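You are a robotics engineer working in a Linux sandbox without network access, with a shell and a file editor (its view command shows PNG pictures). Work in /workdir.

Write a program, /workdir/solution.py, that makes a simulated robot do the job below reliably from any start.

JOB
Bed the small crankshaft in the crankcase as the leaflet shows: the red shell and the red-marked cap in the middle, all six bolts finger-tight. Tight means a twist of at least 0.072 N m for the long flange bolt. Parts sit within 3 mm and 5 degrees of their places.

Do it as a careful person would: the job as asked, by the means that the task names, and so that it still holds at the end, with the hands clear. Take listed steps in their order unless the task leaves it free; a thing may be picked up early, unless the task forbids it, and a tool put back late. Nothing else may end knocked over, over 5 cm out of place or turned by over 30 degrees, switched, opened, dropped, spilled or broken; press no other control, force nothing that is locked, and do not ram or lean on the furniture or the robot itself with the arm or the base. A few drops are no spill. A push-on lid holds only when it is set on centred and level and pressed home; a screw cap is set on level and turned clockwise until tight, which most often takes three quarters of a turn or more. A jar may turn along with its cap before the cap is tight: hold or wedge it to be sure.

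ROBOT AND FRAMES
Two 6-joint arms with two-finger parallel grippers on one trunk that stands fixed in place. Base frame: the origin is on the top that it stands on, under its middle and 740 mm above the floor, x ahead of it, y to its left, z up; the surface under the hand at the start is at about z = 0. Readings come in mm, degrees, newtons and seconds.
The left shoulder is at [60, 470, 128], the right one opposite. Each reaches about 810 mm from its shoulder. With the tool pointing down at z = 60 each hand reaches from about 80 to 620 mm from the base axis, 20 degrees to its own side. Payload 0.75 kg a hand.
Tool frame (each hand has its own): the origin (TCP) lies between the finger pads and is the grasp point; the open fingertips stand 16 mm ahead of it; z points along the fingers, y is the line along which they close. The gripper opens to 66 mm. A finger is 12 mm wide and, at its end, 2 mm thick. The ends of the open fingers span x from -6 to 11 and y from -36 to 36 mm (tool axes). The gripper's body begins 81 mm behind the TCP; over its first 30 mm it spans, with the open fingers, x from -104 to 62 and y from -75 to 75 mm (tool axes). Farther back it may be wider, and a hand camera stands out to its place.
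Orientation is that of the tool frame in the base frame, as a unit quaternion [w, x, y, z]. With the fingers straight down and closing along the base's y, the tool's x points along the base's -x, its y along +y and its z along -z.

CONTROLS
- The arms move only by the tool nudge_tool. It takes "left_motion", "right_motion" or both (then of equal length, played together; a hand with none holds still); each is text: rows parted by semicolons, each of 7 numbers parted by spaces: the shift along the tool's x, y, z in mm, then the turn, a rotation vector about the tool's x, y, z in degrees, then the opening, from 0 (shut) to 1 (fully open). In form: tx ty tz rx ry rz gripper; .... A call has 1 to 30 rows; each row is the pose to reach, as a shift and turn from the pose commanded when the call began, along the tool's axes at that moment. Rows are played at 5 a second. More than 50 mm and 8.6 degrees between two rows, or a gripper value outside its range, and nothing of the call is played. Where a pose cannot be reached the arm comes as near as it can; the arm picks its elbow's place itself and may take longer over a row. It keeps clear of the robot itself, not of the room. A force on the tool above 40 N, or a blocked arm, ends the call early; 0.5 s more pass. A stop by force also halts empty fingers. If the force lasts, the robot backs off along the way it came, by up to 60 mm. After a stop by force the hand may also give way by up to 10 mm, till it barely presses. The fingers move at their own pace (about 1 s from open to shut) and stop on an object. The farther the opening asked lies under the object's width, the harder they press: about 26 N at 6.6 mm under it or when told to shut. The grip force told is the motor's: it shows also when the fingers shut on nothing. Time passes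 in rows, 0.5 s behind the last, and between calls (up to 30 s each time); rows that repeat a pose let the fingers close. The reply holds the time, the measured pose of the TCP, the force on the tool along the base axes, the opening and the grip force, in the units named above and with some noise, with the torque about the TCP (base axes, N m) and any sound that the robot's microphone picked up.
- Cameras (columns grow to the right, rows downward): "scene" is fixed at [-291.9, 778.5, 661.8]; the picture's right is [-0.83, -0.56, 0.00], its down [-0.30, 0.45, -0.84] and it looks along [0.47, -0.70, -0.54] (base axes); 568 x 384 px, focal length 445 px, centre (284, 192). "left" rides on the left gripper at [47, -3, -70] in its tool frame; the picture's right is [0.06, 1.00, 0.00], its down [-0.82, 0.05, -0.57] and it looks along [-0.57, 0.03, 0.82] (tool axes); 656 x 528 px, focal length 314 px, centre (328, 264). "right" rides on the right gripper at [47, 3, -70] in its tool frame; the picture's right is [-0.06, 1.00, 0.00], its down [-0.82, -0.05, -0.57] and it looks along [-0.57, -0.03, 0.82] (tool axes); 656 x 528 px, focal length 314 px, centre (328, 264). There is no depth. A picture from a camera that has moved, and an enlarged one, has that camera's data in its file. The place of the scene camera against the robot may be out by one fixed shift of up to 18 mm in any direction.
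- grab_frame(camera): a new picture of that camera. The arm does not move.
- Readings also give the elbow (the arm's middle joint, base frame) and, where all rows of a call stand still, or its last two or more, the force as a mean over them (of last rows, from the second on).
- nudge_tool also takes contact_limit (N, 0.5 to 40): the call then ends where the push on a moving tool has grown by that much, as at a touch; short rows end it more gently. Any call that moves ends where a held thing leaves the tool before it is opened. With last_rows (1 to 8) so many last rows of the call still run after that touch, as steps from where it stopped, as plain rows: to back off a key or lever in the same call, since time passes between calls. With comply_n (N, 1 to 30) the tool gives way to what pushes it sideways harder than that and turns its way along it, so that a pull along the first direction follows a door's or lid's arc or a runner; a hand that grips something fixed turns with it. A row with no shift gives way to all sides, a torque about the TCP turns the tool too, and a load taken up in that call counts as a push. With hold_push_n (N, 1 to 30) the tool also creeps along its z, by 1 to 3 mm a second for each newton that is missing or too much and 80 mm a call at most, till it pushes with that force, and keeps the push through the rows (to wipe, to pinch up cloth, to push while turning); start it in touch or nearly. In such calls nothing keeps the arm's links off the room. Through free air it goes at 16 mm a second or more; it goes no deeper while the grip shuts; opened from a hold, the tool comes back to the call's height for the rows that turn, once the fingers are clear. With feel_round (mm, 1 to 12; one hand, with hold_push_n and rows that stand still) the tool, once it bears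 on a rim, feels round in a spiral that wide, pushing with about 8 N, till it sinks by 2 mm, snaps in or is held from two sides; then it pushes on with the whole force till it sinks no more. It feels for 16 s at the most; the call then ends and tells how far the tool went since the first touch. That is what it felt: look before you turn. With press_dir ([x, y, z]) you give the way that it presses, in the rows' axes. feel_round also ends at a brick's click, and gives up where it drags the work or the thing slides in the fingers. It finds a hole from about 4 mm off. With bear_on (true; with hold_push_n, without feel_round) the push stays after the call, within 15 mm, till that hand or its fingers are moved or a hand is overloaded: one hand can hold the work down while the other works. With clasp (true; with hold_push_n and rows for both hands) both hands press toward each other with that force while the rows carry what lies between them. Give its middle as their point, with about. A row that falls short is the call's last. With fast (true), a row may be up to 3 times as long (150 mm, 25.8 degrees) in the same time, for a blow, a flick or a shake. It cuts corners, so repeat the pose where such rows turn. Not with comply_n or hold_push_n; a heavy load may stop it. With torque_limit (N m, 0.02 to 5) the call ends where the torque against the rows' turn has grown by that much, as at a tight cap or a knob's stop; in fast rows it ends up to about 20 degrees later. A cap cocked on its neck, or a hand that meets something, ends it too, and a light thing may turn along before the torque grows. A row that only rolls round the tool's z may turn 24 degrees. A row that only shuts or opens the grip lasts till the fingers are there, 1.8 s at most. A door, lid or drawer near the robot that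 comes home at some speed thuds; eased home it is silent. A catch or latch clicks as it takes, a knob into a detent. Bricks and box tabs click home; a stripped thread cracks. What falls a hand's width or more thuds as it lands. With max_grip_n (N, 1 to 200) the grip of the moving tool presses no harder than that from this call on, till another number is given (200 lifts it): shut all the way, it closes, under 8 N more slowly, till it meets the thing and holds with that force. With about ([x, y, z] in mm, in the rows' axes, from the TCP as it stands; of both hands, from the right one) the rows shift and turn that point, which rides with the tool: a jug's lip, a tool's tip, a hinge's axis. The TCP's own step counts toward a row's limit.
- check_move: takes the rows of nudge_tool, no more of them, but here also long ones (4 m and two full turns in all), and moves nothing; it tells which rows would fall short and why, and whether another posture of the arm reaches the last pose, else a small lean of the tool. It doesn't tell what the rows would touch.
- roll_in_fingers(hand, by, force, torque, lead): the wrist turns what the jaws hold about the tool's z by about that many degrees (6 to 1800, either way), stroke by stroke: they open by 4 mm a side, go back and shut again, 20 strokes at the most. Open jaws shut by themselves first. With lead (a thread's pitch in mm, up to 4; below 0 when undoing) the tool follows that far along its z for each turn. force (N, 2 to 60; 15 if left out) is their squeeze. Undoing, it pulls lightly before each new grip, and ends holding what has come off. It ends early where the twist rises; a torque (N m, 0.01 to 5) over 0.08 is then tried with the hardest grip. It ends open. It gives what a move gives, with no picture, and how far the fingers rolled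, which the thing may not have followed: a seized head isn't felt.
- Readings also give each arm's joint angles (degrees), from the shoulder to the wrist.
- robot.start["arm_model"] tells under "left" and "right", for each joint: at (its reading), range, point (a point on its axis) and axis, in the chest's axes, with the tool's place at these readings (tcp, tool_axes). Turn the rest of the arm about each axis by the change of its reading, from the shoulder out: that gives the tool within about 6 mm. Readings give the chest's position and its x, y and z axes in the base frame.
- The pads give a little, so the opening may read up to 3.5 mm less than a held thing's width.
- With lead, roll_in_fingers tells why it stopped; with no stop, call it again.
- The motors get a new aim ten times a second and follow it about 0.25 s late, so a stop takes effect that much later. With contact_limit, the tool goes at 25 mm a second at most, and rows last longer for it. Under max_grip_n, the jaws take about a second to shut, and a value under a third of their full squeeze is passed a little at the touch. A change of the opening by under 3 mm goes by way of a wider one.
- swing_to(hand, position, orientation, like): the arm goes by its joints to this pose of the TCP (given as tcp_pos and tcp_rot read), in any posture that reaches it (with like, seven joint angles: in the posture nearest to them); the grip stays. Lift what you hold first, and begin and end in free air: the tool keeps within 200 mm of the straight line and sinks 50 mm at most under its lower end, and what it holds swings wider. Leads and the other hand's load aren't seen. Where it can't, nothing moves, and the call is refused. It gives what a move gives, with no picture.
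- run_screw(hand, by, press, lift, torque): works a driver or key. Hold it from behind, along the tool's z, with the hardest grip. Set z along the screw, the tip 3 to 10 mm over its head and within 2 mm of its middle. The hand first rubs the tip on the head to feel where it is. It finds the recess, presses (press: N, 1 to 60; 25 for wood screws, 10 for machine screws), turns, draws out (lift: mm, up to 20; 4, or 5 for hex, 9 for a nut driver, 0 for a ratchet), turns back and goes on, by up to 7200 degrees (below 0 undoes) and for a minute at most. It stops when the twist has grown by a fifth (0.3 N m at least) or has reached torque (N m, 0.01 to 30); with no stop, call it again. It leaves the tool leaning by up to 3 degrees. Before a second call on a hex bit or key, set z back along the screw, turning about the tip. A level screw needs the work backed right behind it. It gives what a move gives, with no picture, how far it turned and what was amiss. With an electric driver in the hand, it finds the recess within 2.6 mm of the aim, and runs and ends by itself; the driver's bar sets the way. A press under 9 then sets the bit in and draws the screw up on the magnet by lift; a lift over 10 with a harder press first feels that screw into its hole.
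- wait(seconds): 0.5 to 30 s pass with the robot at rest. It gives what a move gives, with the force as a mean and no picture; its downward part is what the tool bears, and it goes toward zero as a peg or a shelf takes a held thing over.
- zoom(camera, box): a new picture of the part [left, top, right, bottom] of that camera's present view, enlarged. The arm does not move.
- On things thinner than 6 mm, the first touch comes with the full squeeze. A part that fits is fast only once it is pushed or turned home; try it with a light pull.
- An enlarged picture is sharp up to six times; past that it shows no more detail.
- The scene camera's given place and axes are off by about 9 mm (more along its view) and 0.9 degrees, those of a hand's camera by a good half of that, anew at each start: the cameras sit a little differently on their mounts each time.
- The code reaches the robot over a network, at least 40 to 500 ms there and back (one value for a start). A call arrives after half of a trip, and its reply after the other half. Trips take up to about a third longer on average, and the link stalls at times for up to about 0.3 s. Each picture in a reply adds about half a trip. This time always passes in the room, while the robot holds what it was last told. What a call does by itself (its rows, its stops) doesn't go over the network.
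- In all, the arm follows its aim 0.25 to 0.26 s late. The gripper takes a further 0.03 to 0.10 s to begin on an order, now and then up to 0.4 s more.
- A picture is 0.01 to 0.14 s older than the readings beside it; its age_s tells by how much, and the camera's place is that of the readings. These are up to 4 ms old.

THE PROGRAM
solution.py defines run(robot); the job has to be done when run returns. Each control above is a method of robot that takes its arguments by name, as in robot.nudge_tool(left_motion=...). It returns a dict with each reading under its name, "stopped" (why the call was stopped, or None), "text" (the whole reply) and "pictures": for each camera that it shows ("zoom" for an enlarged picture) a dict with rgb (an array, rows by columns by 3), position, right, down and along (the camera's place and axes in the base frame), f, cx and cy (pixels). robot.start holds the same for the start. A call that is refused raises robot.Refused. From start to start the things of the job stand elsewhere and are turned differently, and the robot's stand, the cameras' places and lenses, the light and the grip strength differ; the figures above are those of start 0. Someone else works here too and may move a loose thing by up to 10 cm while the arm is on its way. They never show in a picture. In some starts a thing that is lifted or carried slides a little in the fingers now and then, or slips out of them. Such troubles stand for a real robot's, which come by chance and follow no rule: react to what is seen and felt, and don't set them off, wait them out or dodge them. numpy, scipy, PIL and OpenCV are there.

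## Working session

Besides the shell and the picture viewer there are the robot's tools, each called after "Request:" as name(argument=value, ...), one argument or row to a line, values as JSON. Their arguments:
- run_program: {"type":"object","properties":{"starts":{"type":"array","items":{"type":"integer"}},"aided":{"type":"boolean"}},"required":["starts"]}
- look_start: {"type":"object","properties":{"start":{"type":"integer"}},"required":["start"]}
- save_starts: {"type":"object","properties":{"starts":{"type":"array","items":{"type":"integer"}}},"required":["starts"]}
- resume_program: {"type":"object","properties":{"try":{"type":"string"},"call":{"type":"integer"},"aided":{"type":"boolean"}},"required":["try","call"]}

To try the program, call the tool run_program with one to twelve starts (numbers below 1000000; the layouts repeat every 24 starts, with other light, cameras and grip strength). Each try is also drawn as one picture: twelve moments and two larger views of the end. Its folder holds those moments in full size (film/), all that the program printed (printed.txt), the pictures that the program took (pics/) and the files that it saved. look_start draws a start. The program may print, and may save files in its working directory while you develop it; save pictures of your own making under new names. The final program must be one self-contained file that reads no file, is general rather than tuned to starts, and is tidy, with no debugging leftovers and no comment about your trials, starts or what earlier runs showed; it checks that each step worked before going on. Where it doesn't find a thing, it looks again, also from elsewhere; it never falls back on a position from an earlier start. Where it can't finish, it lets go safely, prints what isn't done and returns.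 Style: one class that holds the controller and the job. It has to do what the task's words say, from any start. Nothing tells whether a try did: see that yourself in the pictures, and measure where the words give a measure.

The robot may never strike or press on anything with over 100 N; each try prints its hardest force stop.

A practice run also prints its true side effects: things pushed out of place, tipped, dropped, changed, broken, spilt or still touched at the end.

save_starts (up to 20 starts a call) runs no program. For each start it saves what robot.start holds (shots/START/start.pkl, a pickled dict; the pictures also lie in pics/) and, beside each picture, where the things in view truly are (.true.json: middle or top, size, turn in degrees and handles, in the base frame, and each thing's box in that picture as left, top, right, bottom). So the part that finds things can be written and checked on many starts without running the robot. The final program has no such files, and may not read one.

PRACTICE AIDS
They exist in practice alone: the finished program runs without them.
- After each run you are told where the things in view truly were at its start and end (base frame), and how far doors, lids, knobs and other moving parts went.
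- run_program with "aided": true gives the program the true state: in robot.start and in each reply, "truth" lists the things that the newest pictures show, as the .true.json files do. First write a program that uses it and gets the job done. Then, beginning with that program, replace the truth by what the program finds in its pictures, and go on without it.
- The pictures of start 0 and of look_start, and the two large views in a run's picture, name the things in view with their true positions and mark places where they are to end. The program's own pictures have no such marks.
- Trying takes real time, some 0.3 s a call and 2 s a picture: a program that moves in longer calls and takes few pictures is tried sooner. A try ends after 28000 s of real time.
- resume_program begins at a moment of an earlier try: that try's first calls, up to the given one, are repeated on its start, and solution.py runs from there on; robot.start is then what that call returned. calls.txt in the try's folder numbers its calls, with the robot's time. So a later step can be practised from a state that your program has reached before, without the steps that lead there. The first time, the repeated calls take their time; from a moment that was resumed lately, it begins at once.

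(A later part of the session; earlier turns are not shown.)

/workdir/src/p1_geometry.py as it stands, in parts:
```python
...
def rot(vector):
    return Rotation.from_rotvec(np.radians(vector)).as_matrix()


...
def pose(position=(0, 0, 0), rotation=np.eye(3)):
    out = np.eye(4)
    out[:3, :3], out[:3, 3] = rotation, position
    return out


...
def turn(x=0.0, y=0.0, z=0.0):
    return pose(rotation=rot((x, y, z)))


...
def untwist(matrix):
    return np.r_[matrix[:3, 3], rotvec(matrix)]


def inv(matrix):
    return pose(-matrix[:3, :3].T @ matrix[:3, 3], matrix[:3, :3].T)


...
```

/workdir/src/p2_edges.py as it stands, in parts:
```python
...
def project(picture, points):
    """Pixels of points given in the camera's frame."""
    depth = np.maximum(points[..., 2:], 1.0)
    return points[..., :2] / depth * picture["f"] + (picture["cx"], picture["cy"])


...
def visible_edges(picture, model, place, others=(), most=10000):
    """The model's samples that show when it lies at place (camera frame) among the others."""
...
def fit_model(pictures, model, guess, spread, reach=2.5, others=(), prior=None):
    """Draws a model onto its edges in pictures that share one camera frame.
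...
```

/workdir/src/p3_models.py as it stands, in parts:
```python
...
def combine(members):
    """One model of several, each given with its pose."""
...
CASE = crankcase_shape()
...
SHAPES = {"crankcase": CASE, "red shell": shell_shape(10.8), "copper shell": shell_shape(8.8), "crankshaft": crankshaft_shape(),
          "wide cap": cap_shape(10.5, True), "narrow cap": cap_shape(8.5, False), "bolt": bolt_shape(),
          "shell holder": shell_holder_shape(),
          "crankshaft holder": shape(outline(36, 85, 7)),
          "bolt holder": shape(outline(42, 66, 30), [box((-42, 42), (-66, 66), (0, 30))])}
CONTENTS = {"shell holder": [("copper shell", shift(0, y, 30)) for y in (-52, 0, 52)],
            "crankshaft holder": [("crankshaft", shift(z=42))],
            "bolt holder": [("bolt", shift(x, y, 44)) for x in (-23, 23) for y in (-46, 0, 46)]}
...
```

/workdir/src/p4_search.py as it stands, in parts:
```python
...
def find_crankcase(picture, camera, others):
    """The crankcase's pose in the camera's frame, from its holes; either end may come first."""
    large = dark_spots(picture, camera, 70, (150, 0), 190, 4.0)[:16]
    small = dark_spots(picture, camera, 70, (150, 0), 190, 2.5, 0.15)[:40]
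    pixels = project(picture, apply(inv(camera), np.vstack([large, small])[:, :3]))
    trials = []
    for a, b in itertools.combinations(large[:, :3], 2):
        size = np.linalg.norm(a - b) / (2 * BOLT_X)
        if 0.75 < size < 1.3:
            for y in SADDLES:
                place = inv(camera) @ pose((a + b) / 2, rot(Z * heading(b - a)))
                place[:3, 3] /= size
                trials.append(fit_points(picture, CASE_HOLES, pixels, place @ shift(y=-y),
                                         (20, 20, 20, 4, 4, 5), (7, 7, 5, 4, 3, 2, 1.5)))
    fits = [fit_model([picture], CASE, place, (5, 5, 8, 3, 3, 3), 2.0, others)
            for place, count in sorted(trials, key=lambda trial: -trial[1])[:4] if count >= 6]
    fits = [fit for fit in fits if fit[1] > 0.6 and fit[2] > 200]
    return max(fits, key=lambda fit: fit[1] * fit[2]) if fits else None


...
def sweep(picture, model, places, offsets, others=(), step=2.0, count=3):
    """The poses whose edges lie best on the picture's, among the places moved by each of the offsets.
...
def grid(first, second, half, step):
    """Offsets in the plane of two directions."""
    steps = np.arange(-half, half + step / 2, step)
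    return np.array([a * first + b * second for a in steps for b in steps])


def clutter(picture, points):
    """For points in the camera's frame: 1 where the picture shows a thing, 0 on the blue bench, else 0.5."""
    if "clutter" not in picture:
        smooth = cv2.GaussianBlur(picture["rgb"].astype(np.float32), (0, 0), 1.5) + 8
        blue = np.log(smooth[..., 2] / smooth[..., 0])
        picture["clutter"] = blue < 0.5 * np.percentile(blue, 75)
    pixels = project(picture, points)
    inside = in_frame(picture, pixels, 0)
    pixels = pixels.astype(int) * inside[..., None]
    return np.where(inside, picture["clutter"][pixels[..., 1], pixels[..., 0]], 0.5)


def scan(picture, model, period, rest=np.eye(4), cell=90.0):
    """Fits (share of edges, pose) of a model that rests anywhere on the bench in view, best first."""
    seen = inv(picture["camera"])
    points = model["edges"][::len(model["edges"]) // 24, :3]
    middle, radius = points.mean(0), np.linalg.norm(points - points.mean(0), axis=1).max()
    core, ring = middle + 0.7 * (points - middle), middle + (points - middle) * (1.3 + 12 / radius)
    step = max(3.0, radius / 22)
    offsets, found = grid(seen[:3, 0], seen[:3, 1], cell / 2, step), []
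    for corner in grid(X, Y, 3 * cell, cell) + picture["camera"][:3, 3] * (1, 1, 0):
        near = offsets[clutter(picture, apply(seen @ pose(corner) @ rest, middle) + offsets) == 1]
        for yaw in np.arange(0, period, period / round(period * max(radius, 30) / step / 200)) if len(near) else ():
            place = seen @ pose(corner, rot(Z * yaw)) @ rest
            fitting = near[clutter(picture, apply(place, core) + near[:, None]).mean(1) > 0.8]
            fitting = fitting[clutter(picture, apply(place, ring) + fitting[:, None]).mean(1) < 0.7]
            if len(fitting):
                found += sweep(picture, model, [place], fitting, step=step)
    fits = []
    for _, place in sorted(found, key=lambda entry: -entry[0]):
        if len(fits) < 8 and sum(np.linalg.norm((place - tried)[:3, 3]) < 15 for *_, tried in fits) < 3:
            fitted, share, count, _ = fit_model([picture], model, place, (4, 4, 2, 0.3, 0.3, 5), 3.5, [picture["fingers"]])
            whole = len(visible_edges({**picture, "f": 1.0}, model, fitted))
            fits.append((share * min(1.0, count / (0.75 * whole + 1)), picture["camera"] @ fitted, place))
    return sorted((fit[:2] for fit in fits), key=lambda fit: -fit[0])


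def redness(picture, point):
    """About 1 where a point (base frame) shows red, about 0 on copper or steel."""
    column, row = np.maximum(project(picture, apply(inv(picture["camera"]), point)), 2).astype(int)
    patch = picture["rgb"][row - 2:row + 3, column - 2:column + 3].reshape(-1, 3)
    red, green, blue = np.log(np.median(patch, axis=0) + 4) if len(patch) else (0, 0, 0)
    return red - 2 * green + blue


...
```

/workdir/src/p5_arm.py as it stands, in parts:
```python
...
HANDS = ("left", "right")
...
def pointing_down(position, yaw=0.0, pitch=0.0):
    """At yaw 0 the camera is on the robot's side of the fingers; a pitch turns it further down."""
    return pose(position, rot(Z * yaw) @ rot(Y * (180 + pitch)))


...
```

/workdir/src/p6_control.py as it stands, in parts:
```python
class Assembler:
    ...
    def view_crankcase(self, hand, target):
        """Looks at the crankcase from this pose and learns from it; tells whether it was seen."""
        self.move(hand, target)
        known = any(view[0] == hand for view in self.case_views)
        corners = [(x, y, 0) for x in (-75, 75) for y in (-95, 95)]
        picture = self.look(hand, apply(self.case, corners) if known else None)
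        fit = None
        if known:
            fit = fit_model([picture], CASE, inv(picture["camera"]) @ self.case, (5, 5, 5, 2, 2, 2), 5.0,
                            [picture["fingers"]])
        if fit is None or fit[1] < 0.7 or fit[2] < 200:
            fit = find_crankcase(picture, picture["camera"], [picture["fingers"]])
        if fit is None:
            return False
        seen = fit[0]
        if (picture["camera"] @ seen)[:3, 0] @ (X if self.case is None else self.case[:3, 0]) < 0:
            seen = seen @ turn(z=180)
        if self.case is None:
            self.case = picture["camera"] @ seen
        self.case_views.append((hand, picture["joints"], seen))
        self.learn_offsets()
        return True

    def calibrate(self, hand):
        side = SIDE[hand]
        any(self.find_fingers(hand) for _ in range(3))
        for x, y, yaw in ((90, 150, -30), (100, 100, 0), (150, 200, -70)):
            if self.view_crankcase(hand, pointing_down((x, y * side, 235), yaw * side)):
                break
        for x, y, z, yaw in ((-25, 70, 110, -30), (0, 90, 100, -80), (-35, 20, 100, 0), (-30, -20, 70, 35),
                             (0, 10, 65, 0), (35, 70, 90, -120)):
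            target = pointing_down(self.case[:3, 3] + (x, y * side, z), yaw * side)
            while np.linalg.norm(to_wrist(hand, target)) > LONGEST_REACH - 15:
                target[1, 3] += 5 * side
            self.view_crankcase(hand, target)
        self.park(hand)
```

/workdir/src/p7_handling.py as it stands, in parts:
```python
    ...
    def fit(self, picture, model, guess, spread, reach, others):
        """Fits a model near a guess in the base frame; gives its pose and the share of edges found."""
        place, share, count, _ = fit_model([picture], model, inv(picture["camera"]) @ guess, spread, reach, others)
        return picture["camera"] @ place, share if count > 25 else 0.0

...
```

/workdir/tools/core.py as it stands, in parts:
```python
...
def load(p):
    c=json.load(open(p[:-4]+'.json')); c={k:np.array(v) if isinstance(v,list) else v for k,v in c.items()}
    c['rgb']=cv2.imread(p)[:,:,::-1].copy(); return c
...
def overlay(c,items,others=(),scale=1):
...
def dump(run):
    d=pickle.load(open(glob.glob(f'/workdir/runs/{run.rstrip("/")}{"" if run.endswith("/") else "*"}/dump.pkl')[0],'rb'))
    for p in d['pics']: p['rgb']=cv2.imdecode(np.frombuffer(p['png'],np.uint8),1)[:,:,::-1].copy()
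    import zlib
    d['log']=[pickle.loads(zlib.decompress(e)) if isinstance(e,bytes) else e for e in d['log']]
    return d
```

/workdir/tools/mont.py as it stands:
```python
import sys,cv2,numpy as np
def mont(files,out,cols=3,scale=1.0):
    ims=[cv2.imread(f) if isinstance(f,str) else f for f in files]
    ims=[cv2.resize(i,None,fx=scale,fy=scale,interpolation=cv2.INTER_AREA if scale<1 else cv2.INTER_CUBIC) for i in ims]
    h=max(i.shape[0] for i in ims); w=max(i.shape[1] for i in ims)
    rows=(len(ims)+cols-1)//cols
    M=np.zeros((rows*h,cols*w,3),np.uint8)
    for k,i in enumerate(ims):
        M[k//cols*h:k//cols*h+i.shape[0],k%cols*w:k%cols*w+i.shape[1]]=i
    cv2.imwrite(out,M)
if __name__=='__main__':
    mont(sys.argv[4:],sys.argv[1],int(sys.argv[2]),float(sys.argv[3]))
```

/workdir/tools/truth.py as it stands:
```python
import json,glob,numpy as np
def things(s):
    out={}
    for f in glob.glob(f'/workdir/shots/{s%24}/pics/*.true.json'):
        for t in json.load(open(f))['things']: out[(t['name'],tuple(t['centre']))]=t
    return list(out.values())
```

View /workdir/view/a.png

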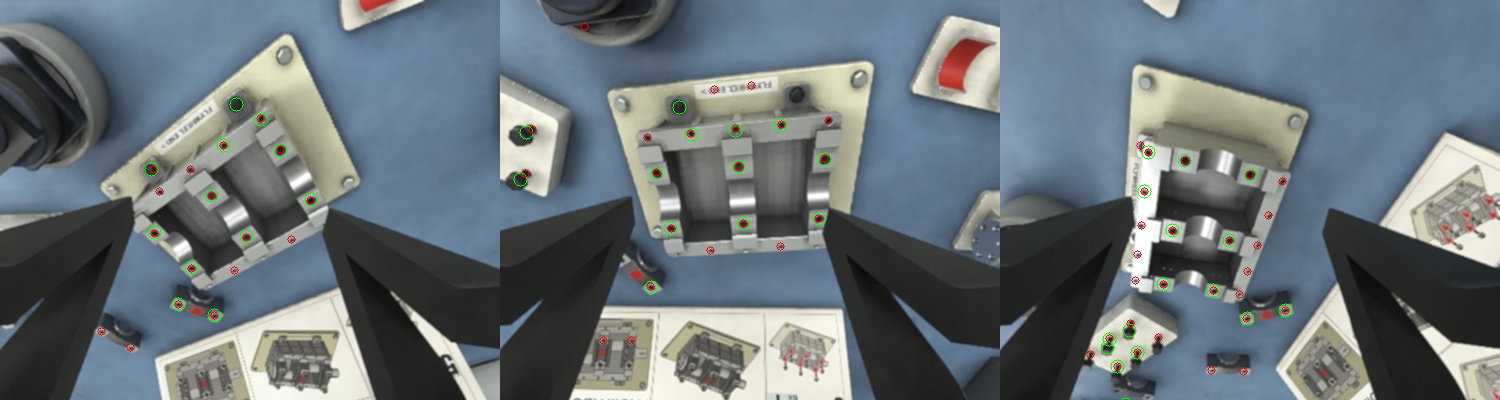

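```bash
cd /workdir && cat > /tmp/a.py <<'E'
import sys; sys.path.insert(0,'/workdir/tools')
from core import *
d=dump('031_start37/'); P=[p for p in d['pics'] if p['tool'][2,3]>275]
print([(p['n'],p['hand'][0]) for p in P])
R=[p for p in P if p['hand']=='right']
e=dump('031_start40/'); Q=[p for p in e['pics'] if p['tool'][2,3]>275 and p['hand']=='left']
ims=[p['rgb'][:,:,::-1] for p in (R[0],R[1],Q[0],Q[5])]
cv2.imwrite('view/a.png',np.vstack([np.hstack(ims[:2]),np.hstack(ims[2:4])]))
for p in (R[0],R[1],Q[0],Q[5]):
    print(p['f'],p['camera'][:3,3])
    for k in ('bolt holder','narrow cap'):
        m=combine([(SHAPES[k],np.eye(4))]+[(SHAPES[a],b) for a,b in CONTENTS.get(k,())])
        print(' ',k,[(round(s,2),pl[:2,3].round()) for s,pl in scan(p,m,180)[:4]], p['clutter'].mean().round(2))
E
rm -f view/a.png; python3 /tmp/a.py
```

```text
[(74, 'l'), (77, 'l'), (80, 'l'), (84, 'r'), (87, 'r'), (90, 'r'), (94, 'l'), (97, 'l'), (100, 'l'), (103, 'l'), (106, 'r'), (109, 'r'), (112, 'r'), (115, 'r')]
492.4 [ -46.78 -243.52  356.07]
  bolt holder [(0.28, array([ 49., -87.])), (0.21, array([ 60., -69.])), (0.18, array([ 46., -89.])), (0.15, array([ 63., -66.]))] 0.85
  narrow cap [(0.22, array([ 124., -275.])), (0.21, array([ 131., -267.])), (0.18, array([ 182., -253.])), (0.14, array([ 36., -64.]))] 0.85
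494.7 [  83.45 -243.88  356.52]
  bolt holder [(0.25, array([ 389., -199.])), (0.23, array([ 88., -94.])), (0.23, array([ 365., -198.])), (0.12, array([ 303., -195.]))] 0.86
  narrow cap [(0.35, array([ 372., -214.])), (0.3, array([ 368., -234.])), (0.22, array([ 180., -256.])), (0.21, array([ 175., -261.]))] 0.86
477.5 [-40.26 249.88 351.13]
  bolt holder [(0.41, array([260., 195.])), (0.22, array([ 92., 100.])), (0.18, array([ 95., 101.])), (0.16, array([87., 93.]))] 0.37
  narrow cap [(0.74, array([165., 272.])), (0.74, array([165., 272.])), (0.49, array([-28., 271.])), (0.48, array([ 80., 193.]))] 0.37
478.5 [-100.87  231.54  351.69]
  bolt holder [(0.16, array([70., 87.])), (0.15, array([ 97., 112.])), (0.14, array([57., 85.])), (0.13, array([122., 100.]))] 0.39
  narrow cap [(0.68, array([165., 271.])), (0.67, array([165., 271.])), (0.46, array([-26., 274.])), (0.44, array([ 79., 193.]))] 0.39
```

View /workdir/view/a.png

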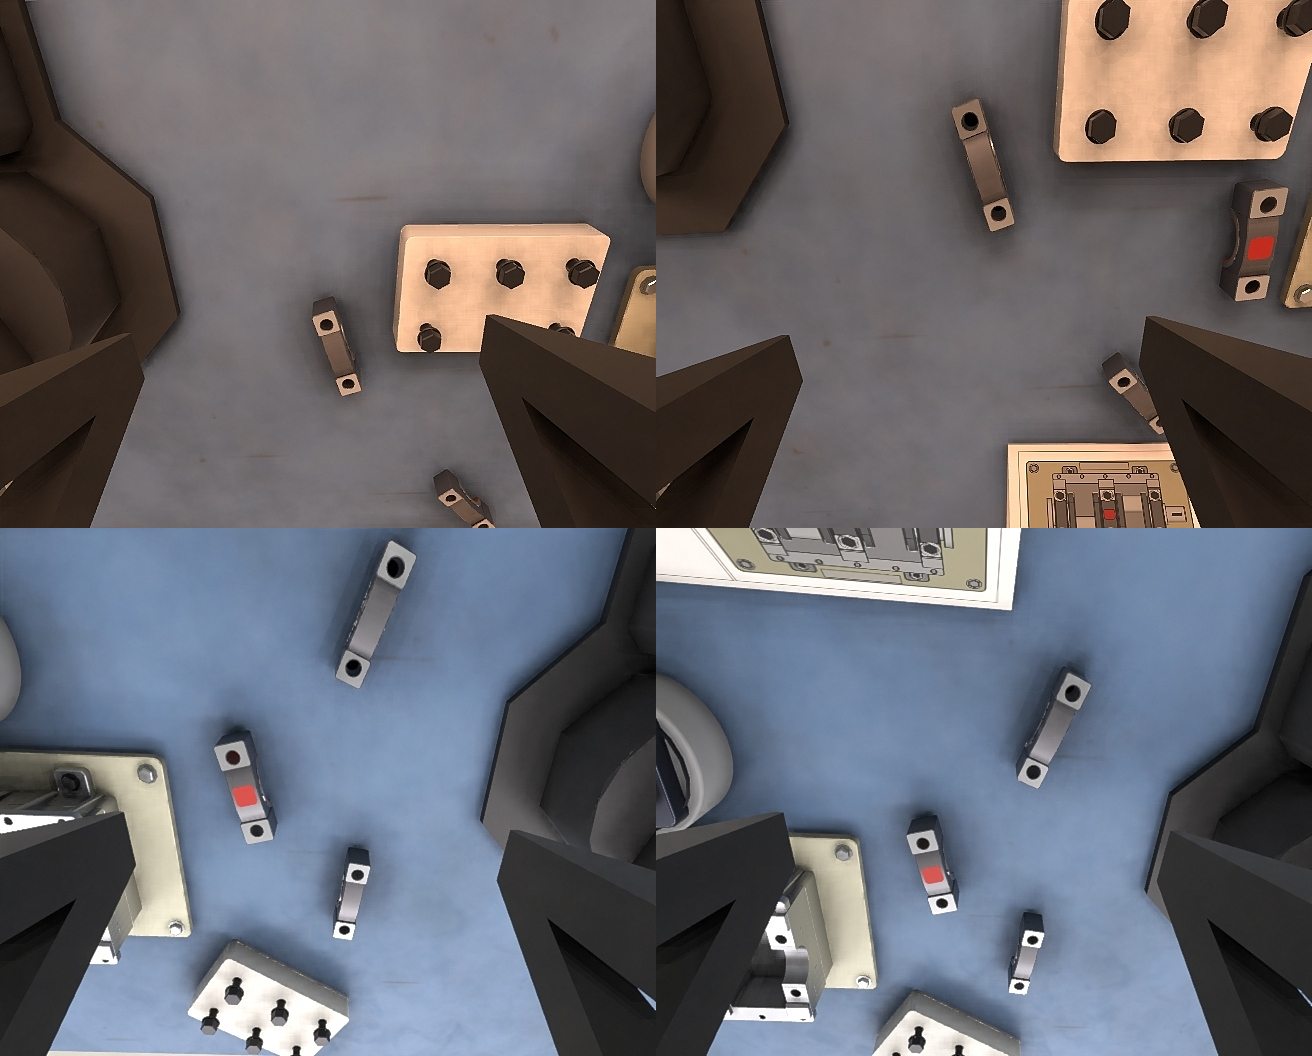

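Request:
save_starts(
  starts=[24,25,26,27,28,29,30,31,32,33,34,35,36,37,38,39,40,41,42,43],
)

```text
shots/24: start.pkl, pics/000_scene.true.json, pics/000_right.true.json, pics/000_left.true.json
shots/25: start.pkl, pics/000_scene.true.json, pics/000_right.true.json, pics/000_left.true.json
shots/26: start.pkl, pics/000_scene.true.json, pics/000_right.true.json, pics/000_left.true.json
shots/27: start.pkl, pics/000_scene.true.json, pics/000_right.true.json, pics/000_left.true.json
shots/28: start.pkl, pics/000_scene.true.json, pics/000_right.true.json, pics/000_left.true.json
shots/29: start.pkl, pics/000_scene.true.json, pics/000_right.true.json, pics/000_left.true.json
shots/30: start.pkl, pics/000_scene.true.json, pics/000_right.true.json, pics/000_left.true.json
shots/31: start.pkl, pics/000_scene.true.json, pics/000_right.true.json, pics/000_left.true.json
shots/32: start.pkl, pics/000_scene.true.json, pics/000_right.true.json, pics/000_left.true.json
shots/33: start.pkl, pics/000_scene.true.json, pics/000_right.true.json, pics/000_left.true.json
shots/34: start.pkl, pics/000_scene.true.json, pics/000_right.true.json, pics/000_left.true.json
shots/35: start.pkl, pics/000_scene.true.json, pics/000_right.true.json, pics/000_left.true.json
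shots/36: start.pkl, pics/000_scene.true.json, pics/000_right.true.json, pics/000_left.true.json
shots/37: start.pkl, pics/000_scene.true.json, pics/000_right.true.json, pics/000_left.true.json
shots/38: start.pkl, pics/000_scene.true.json, pics/000_right.true.json, pics/000_left.true.json
shots/39: start.pkl, pics/000_scene.true.json, pics/000_right.true.json, pics/000_left.true.json
shots/40: start.pkl, pics/000_scene.true.json, pics/000_right.true.json, pics/000_left.true.json
shots/41: start.pkl, pics/000_scene.true.json, pics/000_right.true.json, pics/000_left.true.json
shots/42: start.pkl, pics/000_scene.true.json, pics/000_right.true.json, pics/000_left.true.json
shots/43: start.pkl, pics/000_scene.true.json, pics/000_right.true.json, pics/000_left.true.json
```

Request:
save_starts(
  starts=[44,45,46,47,48,49,50,51,52,53,54,55,56,57,58,59,60,61,62,63],
)

```text
shots/44: start.pkl, pics/000_scene.true.json, pics/000_right.true.json, pics/000_left.true.json
shots/45: start.pkl, pics/000_scene.true.json, pics/000_right.true.json, pics/000_left.true.json
shots/46: start.pkl, pics/000_scene.true.json, pics/000_right.true.json, pics/000_left.true.json
shots/47: start.pkl, pics/000_scene.true.json, pics/000_right.true.json, pics/000_left.true.json
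shots/48: start.pkl, pics/000_scene.true.json, pics/000_right.true.json, pics/000_left.true.json
shots/49: start.pkl, pics/000_scene.true.json, pics/000_right.true.json, pics/000_left.true.json
shots/50: start.pkl, pics/000_scene.true.json, pics/000_right.true.json, pics/000_left.true.json
shots/51: start.pkl, pics/000_scene.true.json, pics/000_right.true.json, pics/000_left.true.json
shots/52: start.pkl, pics/000_scene.true.json, pics/000_right.true.json, pics/000_left.true.json
shots/53: start.pkl, pics/000_scene.true.json, pics/000_right.true.json, pics/000_left.true.json
shots/54: start.pkl, pics/000_scene.true.json, pics/000_right.true.json, pics/000_left.true.json
shots/55: start.pkl, pics/000_scene.true.json, pics/000_right.true.json, pics/000_left.true.json
shots/56: start.pkl, pics/000_scene.true.json, pics/000_right.true.json, pics/000_left.true.json
shots/57: start.pkl, pics/000_scene.true.json, pics/000_right.true.json, pics/000_left.true.json
shots/58: start.pkl, pics/000_scene.true.json, pics/000_right.true.json, pics/000_left.true.json
shots/59: start.pkl, pics/000_scene.true.json, pics/000_right.true.json, pics/000_left.true.json
shots/60: start.pkl, pics/000_scene.true.json, pics/000_right.true.json, pics/000_left.true.json
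shots/61: start.pkl, pics/000_scene.true.json, pics/000_right.true.json, pics/000_left.true.json
shots/62: start.pkl, pics/000_scene.true.json, pics/000_right.true.json, pics/000_left.true.json
shots/63: start.pkl, pics/000_scene.true.json, pics/000_right.true.json, pics/000_left.true.json
```

```bash
cd /workdir && cat > tools/camstats.py <<'E'
import sys,os; sys.path.insert(0,'/workdir/tools')
from core import *
rows=[]
for s in sorted(int(x) for x in os.listdir('shots')):
    S=pickle.load(open(f'shots/{s}/start.pkl','rb'))
    for h in HANDS:
        im=S['pictures'][h]['rgb'].astype(np.float32); g=im.mean(2)
        fing=np.median(im[430:520,5:60].reshape(-1,3),0); bench=np.median(im[10:180,150:500].reshape(-1,3),0)
        def gm(sg): b=cv2.GaussianBlur(g,(0,0),sg) if sg else g; return np.hypot(cv2.Sobel(b,-1,1,0,ksize=1),cv2.Sobel(b,-1,0,1,ksize=1))
        a,b=gm(0),gm(2.0); sharp=np.percentile(a,99.7)/np.percentile(b,99.7)
        noise=np.median(np.abs(g-cv2.GaussianBlur(g,(0,0),1.5)))
        rows.append((s,h[0],sharp,noise,fing.mean(),np.log((fing[2]+2)/(fing[0]+2)),np.log((fing[1]+2)**2/(fing[0]+2)/(fing[2]+2)),np.percentile(g,60),(g>245).mean(),S['pictures'][h]['f']))
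for i,n in enumerate(('sharp','noise','finger','blue','green','p60','sat','f'),2):
    R=sorted(rows,key=lambda r:r[i]); print(n,'med %.2f'%R[len(R)//2][i],'| low',' '.join(f'{r[0]}{r[1]}:{r[i]:.2f}' for r in R[:7]),'| high',' '.join(f'{r[0]}{r[1]}:{r[i]:.2f}' for r in R[-7:]))
print([np.round(r[2:],2) for r in rows if (r[0],r[1]) in((43,'l'),(37,'r'))])
E
python3 tools/camstats.py
```

```text
sharp med 2.84 | low 14l:1.94 18r:1.99 30l:2.00 38r:2.00 25l:2.01 17l:2.02 35r:2.11 | high 58r:3.59 61l:3.67 19r:3.68 51r:3.78 44l:3.84 27l:4.07 37r:4.17
noise med 0.58 | low 35r:0.50 63l:0.50 49l:0.50 53l:0.50 18r:0.50 14l:0.50 24l:0.51 | high 33l:0.70 7l:0.72 8r:0.72 31l:0.72 62l:0.73 57l:0.76 55l:0.80
finger med 32.33 | low 59l:13.00 32l:14.00 59r:15.00 40r:16.00 11r:17.33 16r:18.67 34l:19.67 | high 50r:84.00 54l:92.67 1r:93.83 35r:139.00 55r:163.17 0r:181.33 20r:191.67
blue med -0.03 | low 37r:-0.57 48r:-0.24 48l:-0.22 4l:-0.19 27r:-0.18 31l:-0.18 27l:-0.17 | high 6l:0.13 9l:0.13 33r:0.13 50l:0.13 15l:0.16 5r:0.18 15r:0.21
green med 0.00 | low 51r:-0.12 55l:-0.08 9l:-0.08 39r:-0.08 52r:-0.08 14l:-0.07 53r:-0.07 | high 26l:0.07 11l:0.08 48l:0.09 57r:0.09 48r:0.09 1r:0.10 35r:0.11
p60 med 115.67 | low 32l:66.33 34l:85.00 33l:85.67 63l:85.67 22l:90.00 24r:90.00 57r:90.00 | high 60l:156.00 35l:157.33 6l:159.00 12l:163.00 54l:167.67 8r:172.33 12r:197.33
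sat med 0.00 | low 1r:0.00 3r:0.00 5l:0.00 8l:0.00 9l:0.00 9r:0.00 10l:0.00 | high 20l:0.04 43l:0.05 56l:0.05 51r:0.05 5r:0.06 8r:0.10 12r:0.16
f med 314.50 | low 0l:314.50 0r:314.50 1l:314.50 1r:314.50 2l:314.50 2r:314.50 3l:314.50 | high 60r:314.50 61l:314.50 61r:314.50 62l:314.50 62r:314.50 63l:314.50 63r:314.50
[array([  4.17,   0.67,  28.  ,  -0.57,  -0.02,  90.67,   0.  , 314.5 ]), array([  2.34,   0.66,  31.67,   0.03,   0.03, 134.67,   0.05, 314.5 ])]
```

```bash
cd /workdir
cat > /tmp/a.py <<'E'
import sys; sys.path.insert(0,'/workdir/tools')
from core import *
e=dump('031_start40/'); Q=[p for p in e['pics'] if p['tool'][2,3]>275 and p['hand']=='left']
ims=[]
for p in (Q[0],Q[5]):
    m=SHAPES['narrow cap']
    g=inv(p['camera'])@pose((-27,272,0),rot(Z*-22))
    for sp in ((4,4,2,.3,.3,5),(4,4,8,1,1,5)):
        r=fit_model([p],m,g,sp,3.5,[p['fingers']]); r=fit_model([p],m,r[0],sp,2,[p['fingers']]); print(r[1:3],untwist(p['camera']@r[0]))
    c=project(p,r[0][:3,3]).astype(int)*4
    ims.append(overlay(p,[(m,r[0])],[p['fingers']],4)[max(c[1]-340,0):max(c[1]-340,0)+680,c[0]-250:c[0]+250])
cv2.imwrite('view/a.png',np.hstack(ims))
E
rm -f view/a.png; python3 /tmp/a.py
```

```text
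(0.691358024691358, 324) [-27.08 272.71  -1.31  -0.03   0.04 -21.73]
(0.7129629629629629, 324) [-27.22 272.59  -1.54  -0.39   0.26 -21.72]
(0.8254847645429363, 361) [-26.48 271.94  -1.68  -0.48   0.07 -21.76]
(0.8038674033149171, 362) [-26.13 271.66  -2.62  -1.34  -0.45 -21.86]
```

View /workdir/view/a.png

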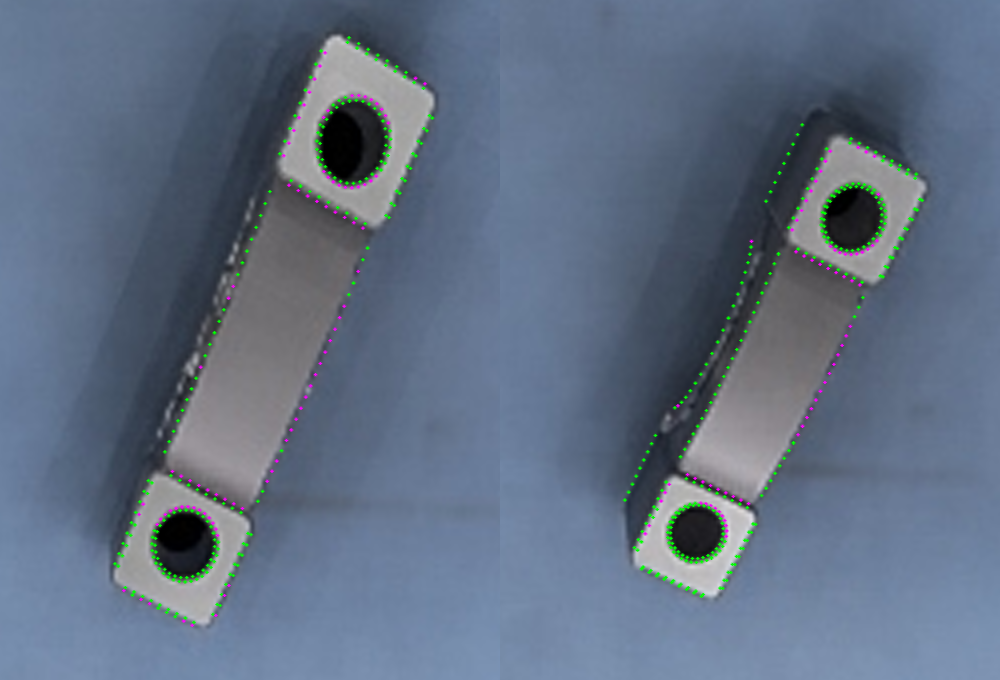

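```bash
cd /workdir && python3 - <<'E'
def rep(a,b):
    global s
    assert s.count(a)==1,(s.count(a),a); s=s.replace(a,b)
p='src/p4_search.py'; s=open(p).read()
rep('blue < 0.5 * np.percentile(blue, 75)','blue < np.percentile(blue, 80) - 0.23')
rep('''    fits = [fit_model([picture], CASE, place, (5, 5, 8, 3, 3, 3), 2.0, others)
            for place, count in sorted(trials, key=lambda trial: -trial[1])[:4] if count >= 6]
    fits = [fit for fit in fits if fit[1] > 0.6 and fit[2] > 200]
''','''    fits = [(fit_model([picture], CASE, place, (5, 5, 8, 3, 3, 3), 2.0, others), count)
            for place, count in sorted(trials, key=lambda trial: -trial[1])[:4] if count >= 6]
    fits = [fit for fit, count in fits if fit[1] > (0.6 if count < 11 else 0.38) and fit[2] > 200]
''')
a=s.index('    fits = []\n    for _, place in sorted(found'); b=s.index('def redness')
s=s[:a]+'''    fits, others = [], [picture["fingers"]]
    for _, place in sorted(found, key=lambda entry: -entry[0]):
        if len(fits) < 6 and sum(np.linalg.norm((place - tried)[:3, 3]) < 15 for *_, tried in fits) < 2:
            nearby = [place @ inv(rest) @ turn(z=yaw_step * share) @ rest for share in (-0.5, -0.25, 0, 0.25, 0.5)]
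            for _, start in sweep(picture, model, nearby, grid(seen[:3, 0], seen[:3, 1], 6, 1.5), others, 1.5, 1):
                fitted, share, count, _ = fit_model([picture], model, start, spread, 2.5, others)
                whole = len(visible_edges({**picture, "f": 1.0}, model, fitted))
                fits.append((share * min(1.0, count / (0.7 * whole + 1)), picture["camera"] @ fitted, place))
    return sorted((fit[:2] for fit in fits), key=lambda fit: -fit[0])


'''+s[b:]
rep('''    step = max(3.0, radius / 22)
''','''    step = max(3.0, radius / 22)
    yaw_step = period / round(period * max(radius, 30) / step / 200)
    spread = np.r_[np.abs(rest[:3, :3].T) @ (4, 4, 2), np.abs(rest[:3, :3].T) @ (0.3, 0.3, 5)]
''')
rep('np.arange(0, period, period / round(period * max(radius, 30) / step / 200))','np.arange(0, period, yaw_step)')
open(p,'w').write(s)
p='src/p6_control.py'; s=open(p).read()
rep('if fit is None or fit[1] < 0.7 or fit[2] < 200:','if fit is None or fit[1] < 0.6 or fit[2] < 200:')
rep('''        for x, y, yaw in ((90, 150, -30), (100, 100, 0), (150, 200, -70)):
            if self.view_crankcase(hand, pointing_down((x, y * side, 235), yaw * side)):
                break
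''','''        stops = ((90, 150, 235, -30), (100, 100, 235, 0), (150, 200, 235, -70), (120, 60, 200, -20), (110, 150, 200, 0),
                 (150, 120, 200, -80))
        if not any(self.view_crankcase(hand, pointing_down((x, y * side, z), yaw * side)) for x, y, z, yaw in stops):
            raise RuntimeError("the crankcase was not found")
''')
open(p,'w').write(s)
E
cat > tools/scantest.py <<'E'
import sys,time; sys.path.insert(0,'/workdir/tools')
from core import *
from truth import things
NAMES={'shell holder':'shell holder','crankshaft holder':'crankshaft holder','bolt holder':'long bolt holder','narrow cap':'narrow main cap','wide cap':'wide main cap'}
def model(k): return combine([(SHAPES[k],np.eye(4))]+[(SHAPES[a],b) for a,b in CONTENTS.get(k,())])
for run in sys.argv[1:]:
    d=dump(run+'/'); P=[p for p in d['pics'] if p['tool'][2,3]>275][:6]; t0=time.process_time()
    T={}
    for n,c,a,r in d['log']:
        for t in r.get('truth') or []: T[(t['name'],round(t['centre'][0]/20),round(t['centre'][1]/20))]=t
    out=[]
    for k,nm in NAMES.items():
        tr=[t for t in T.values() if t['name']==nm]; best=[0]*len(tr); false=0
        for p in P:
            for s,pl in scan(p,model(k),180 if 'cap' in k else 360):
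                dd=[np.hypot(*(pl[:2,3]-t['centre'][:2])) for t in tr]
                if dd and min(dd)<16: i=int(np.argmin(dd)); best[i]=max(best[i],s)
                elif not('cap' in k and any('cap' in t['name'] and np.hypot(*(pl[:2,3]-t['centre'][:2]))<16 for t in T.values())): false=max(false,s)
        out.append(f"{k[:5]} {' '.join('%.2f'%b for b in best)} /{false:.2f}")
    print(run,' | '.join(out),'cpu %.0f'%(time.process_time()-t0),flush=True)
E
(python3 tools/scantest.py 031_start37 030_start2 & python3 tools/scantest.py 031_start40 030_start14; wait)
```

```text
031_start37 shell 0.65 /0.26 | crank 0.69 /0.35 | bolt  0.72 /0.52 | narro 0.85 0.84 /0.42 | wide  0.82 /0.35 cpu 53
031_start40 shell 0.74 /0.25 | crank 0.68 /0.26 | bolt  0.77 /0.41 | narro 0.67 0.81 /0.39 | wide  0.75 /0.41 cpu 56
030_start2 shell 0.61 /0.26 | crank 0.74 /0.34 | bolt  0.73 /0.22 | narro 0.74 0.67 0.00 0.00 0.00 0.00 /0.35 | wide  0.00 0.67 0.00 /0.35 cpu 42
030_start14 shell 0.50 0.83 /0.54 | crank 0.61 /0.31 | bolt  0.68 /0.20 | narro 0.77 0.66 /0.39 | wide  0.68 /0.32 cpu 40
```

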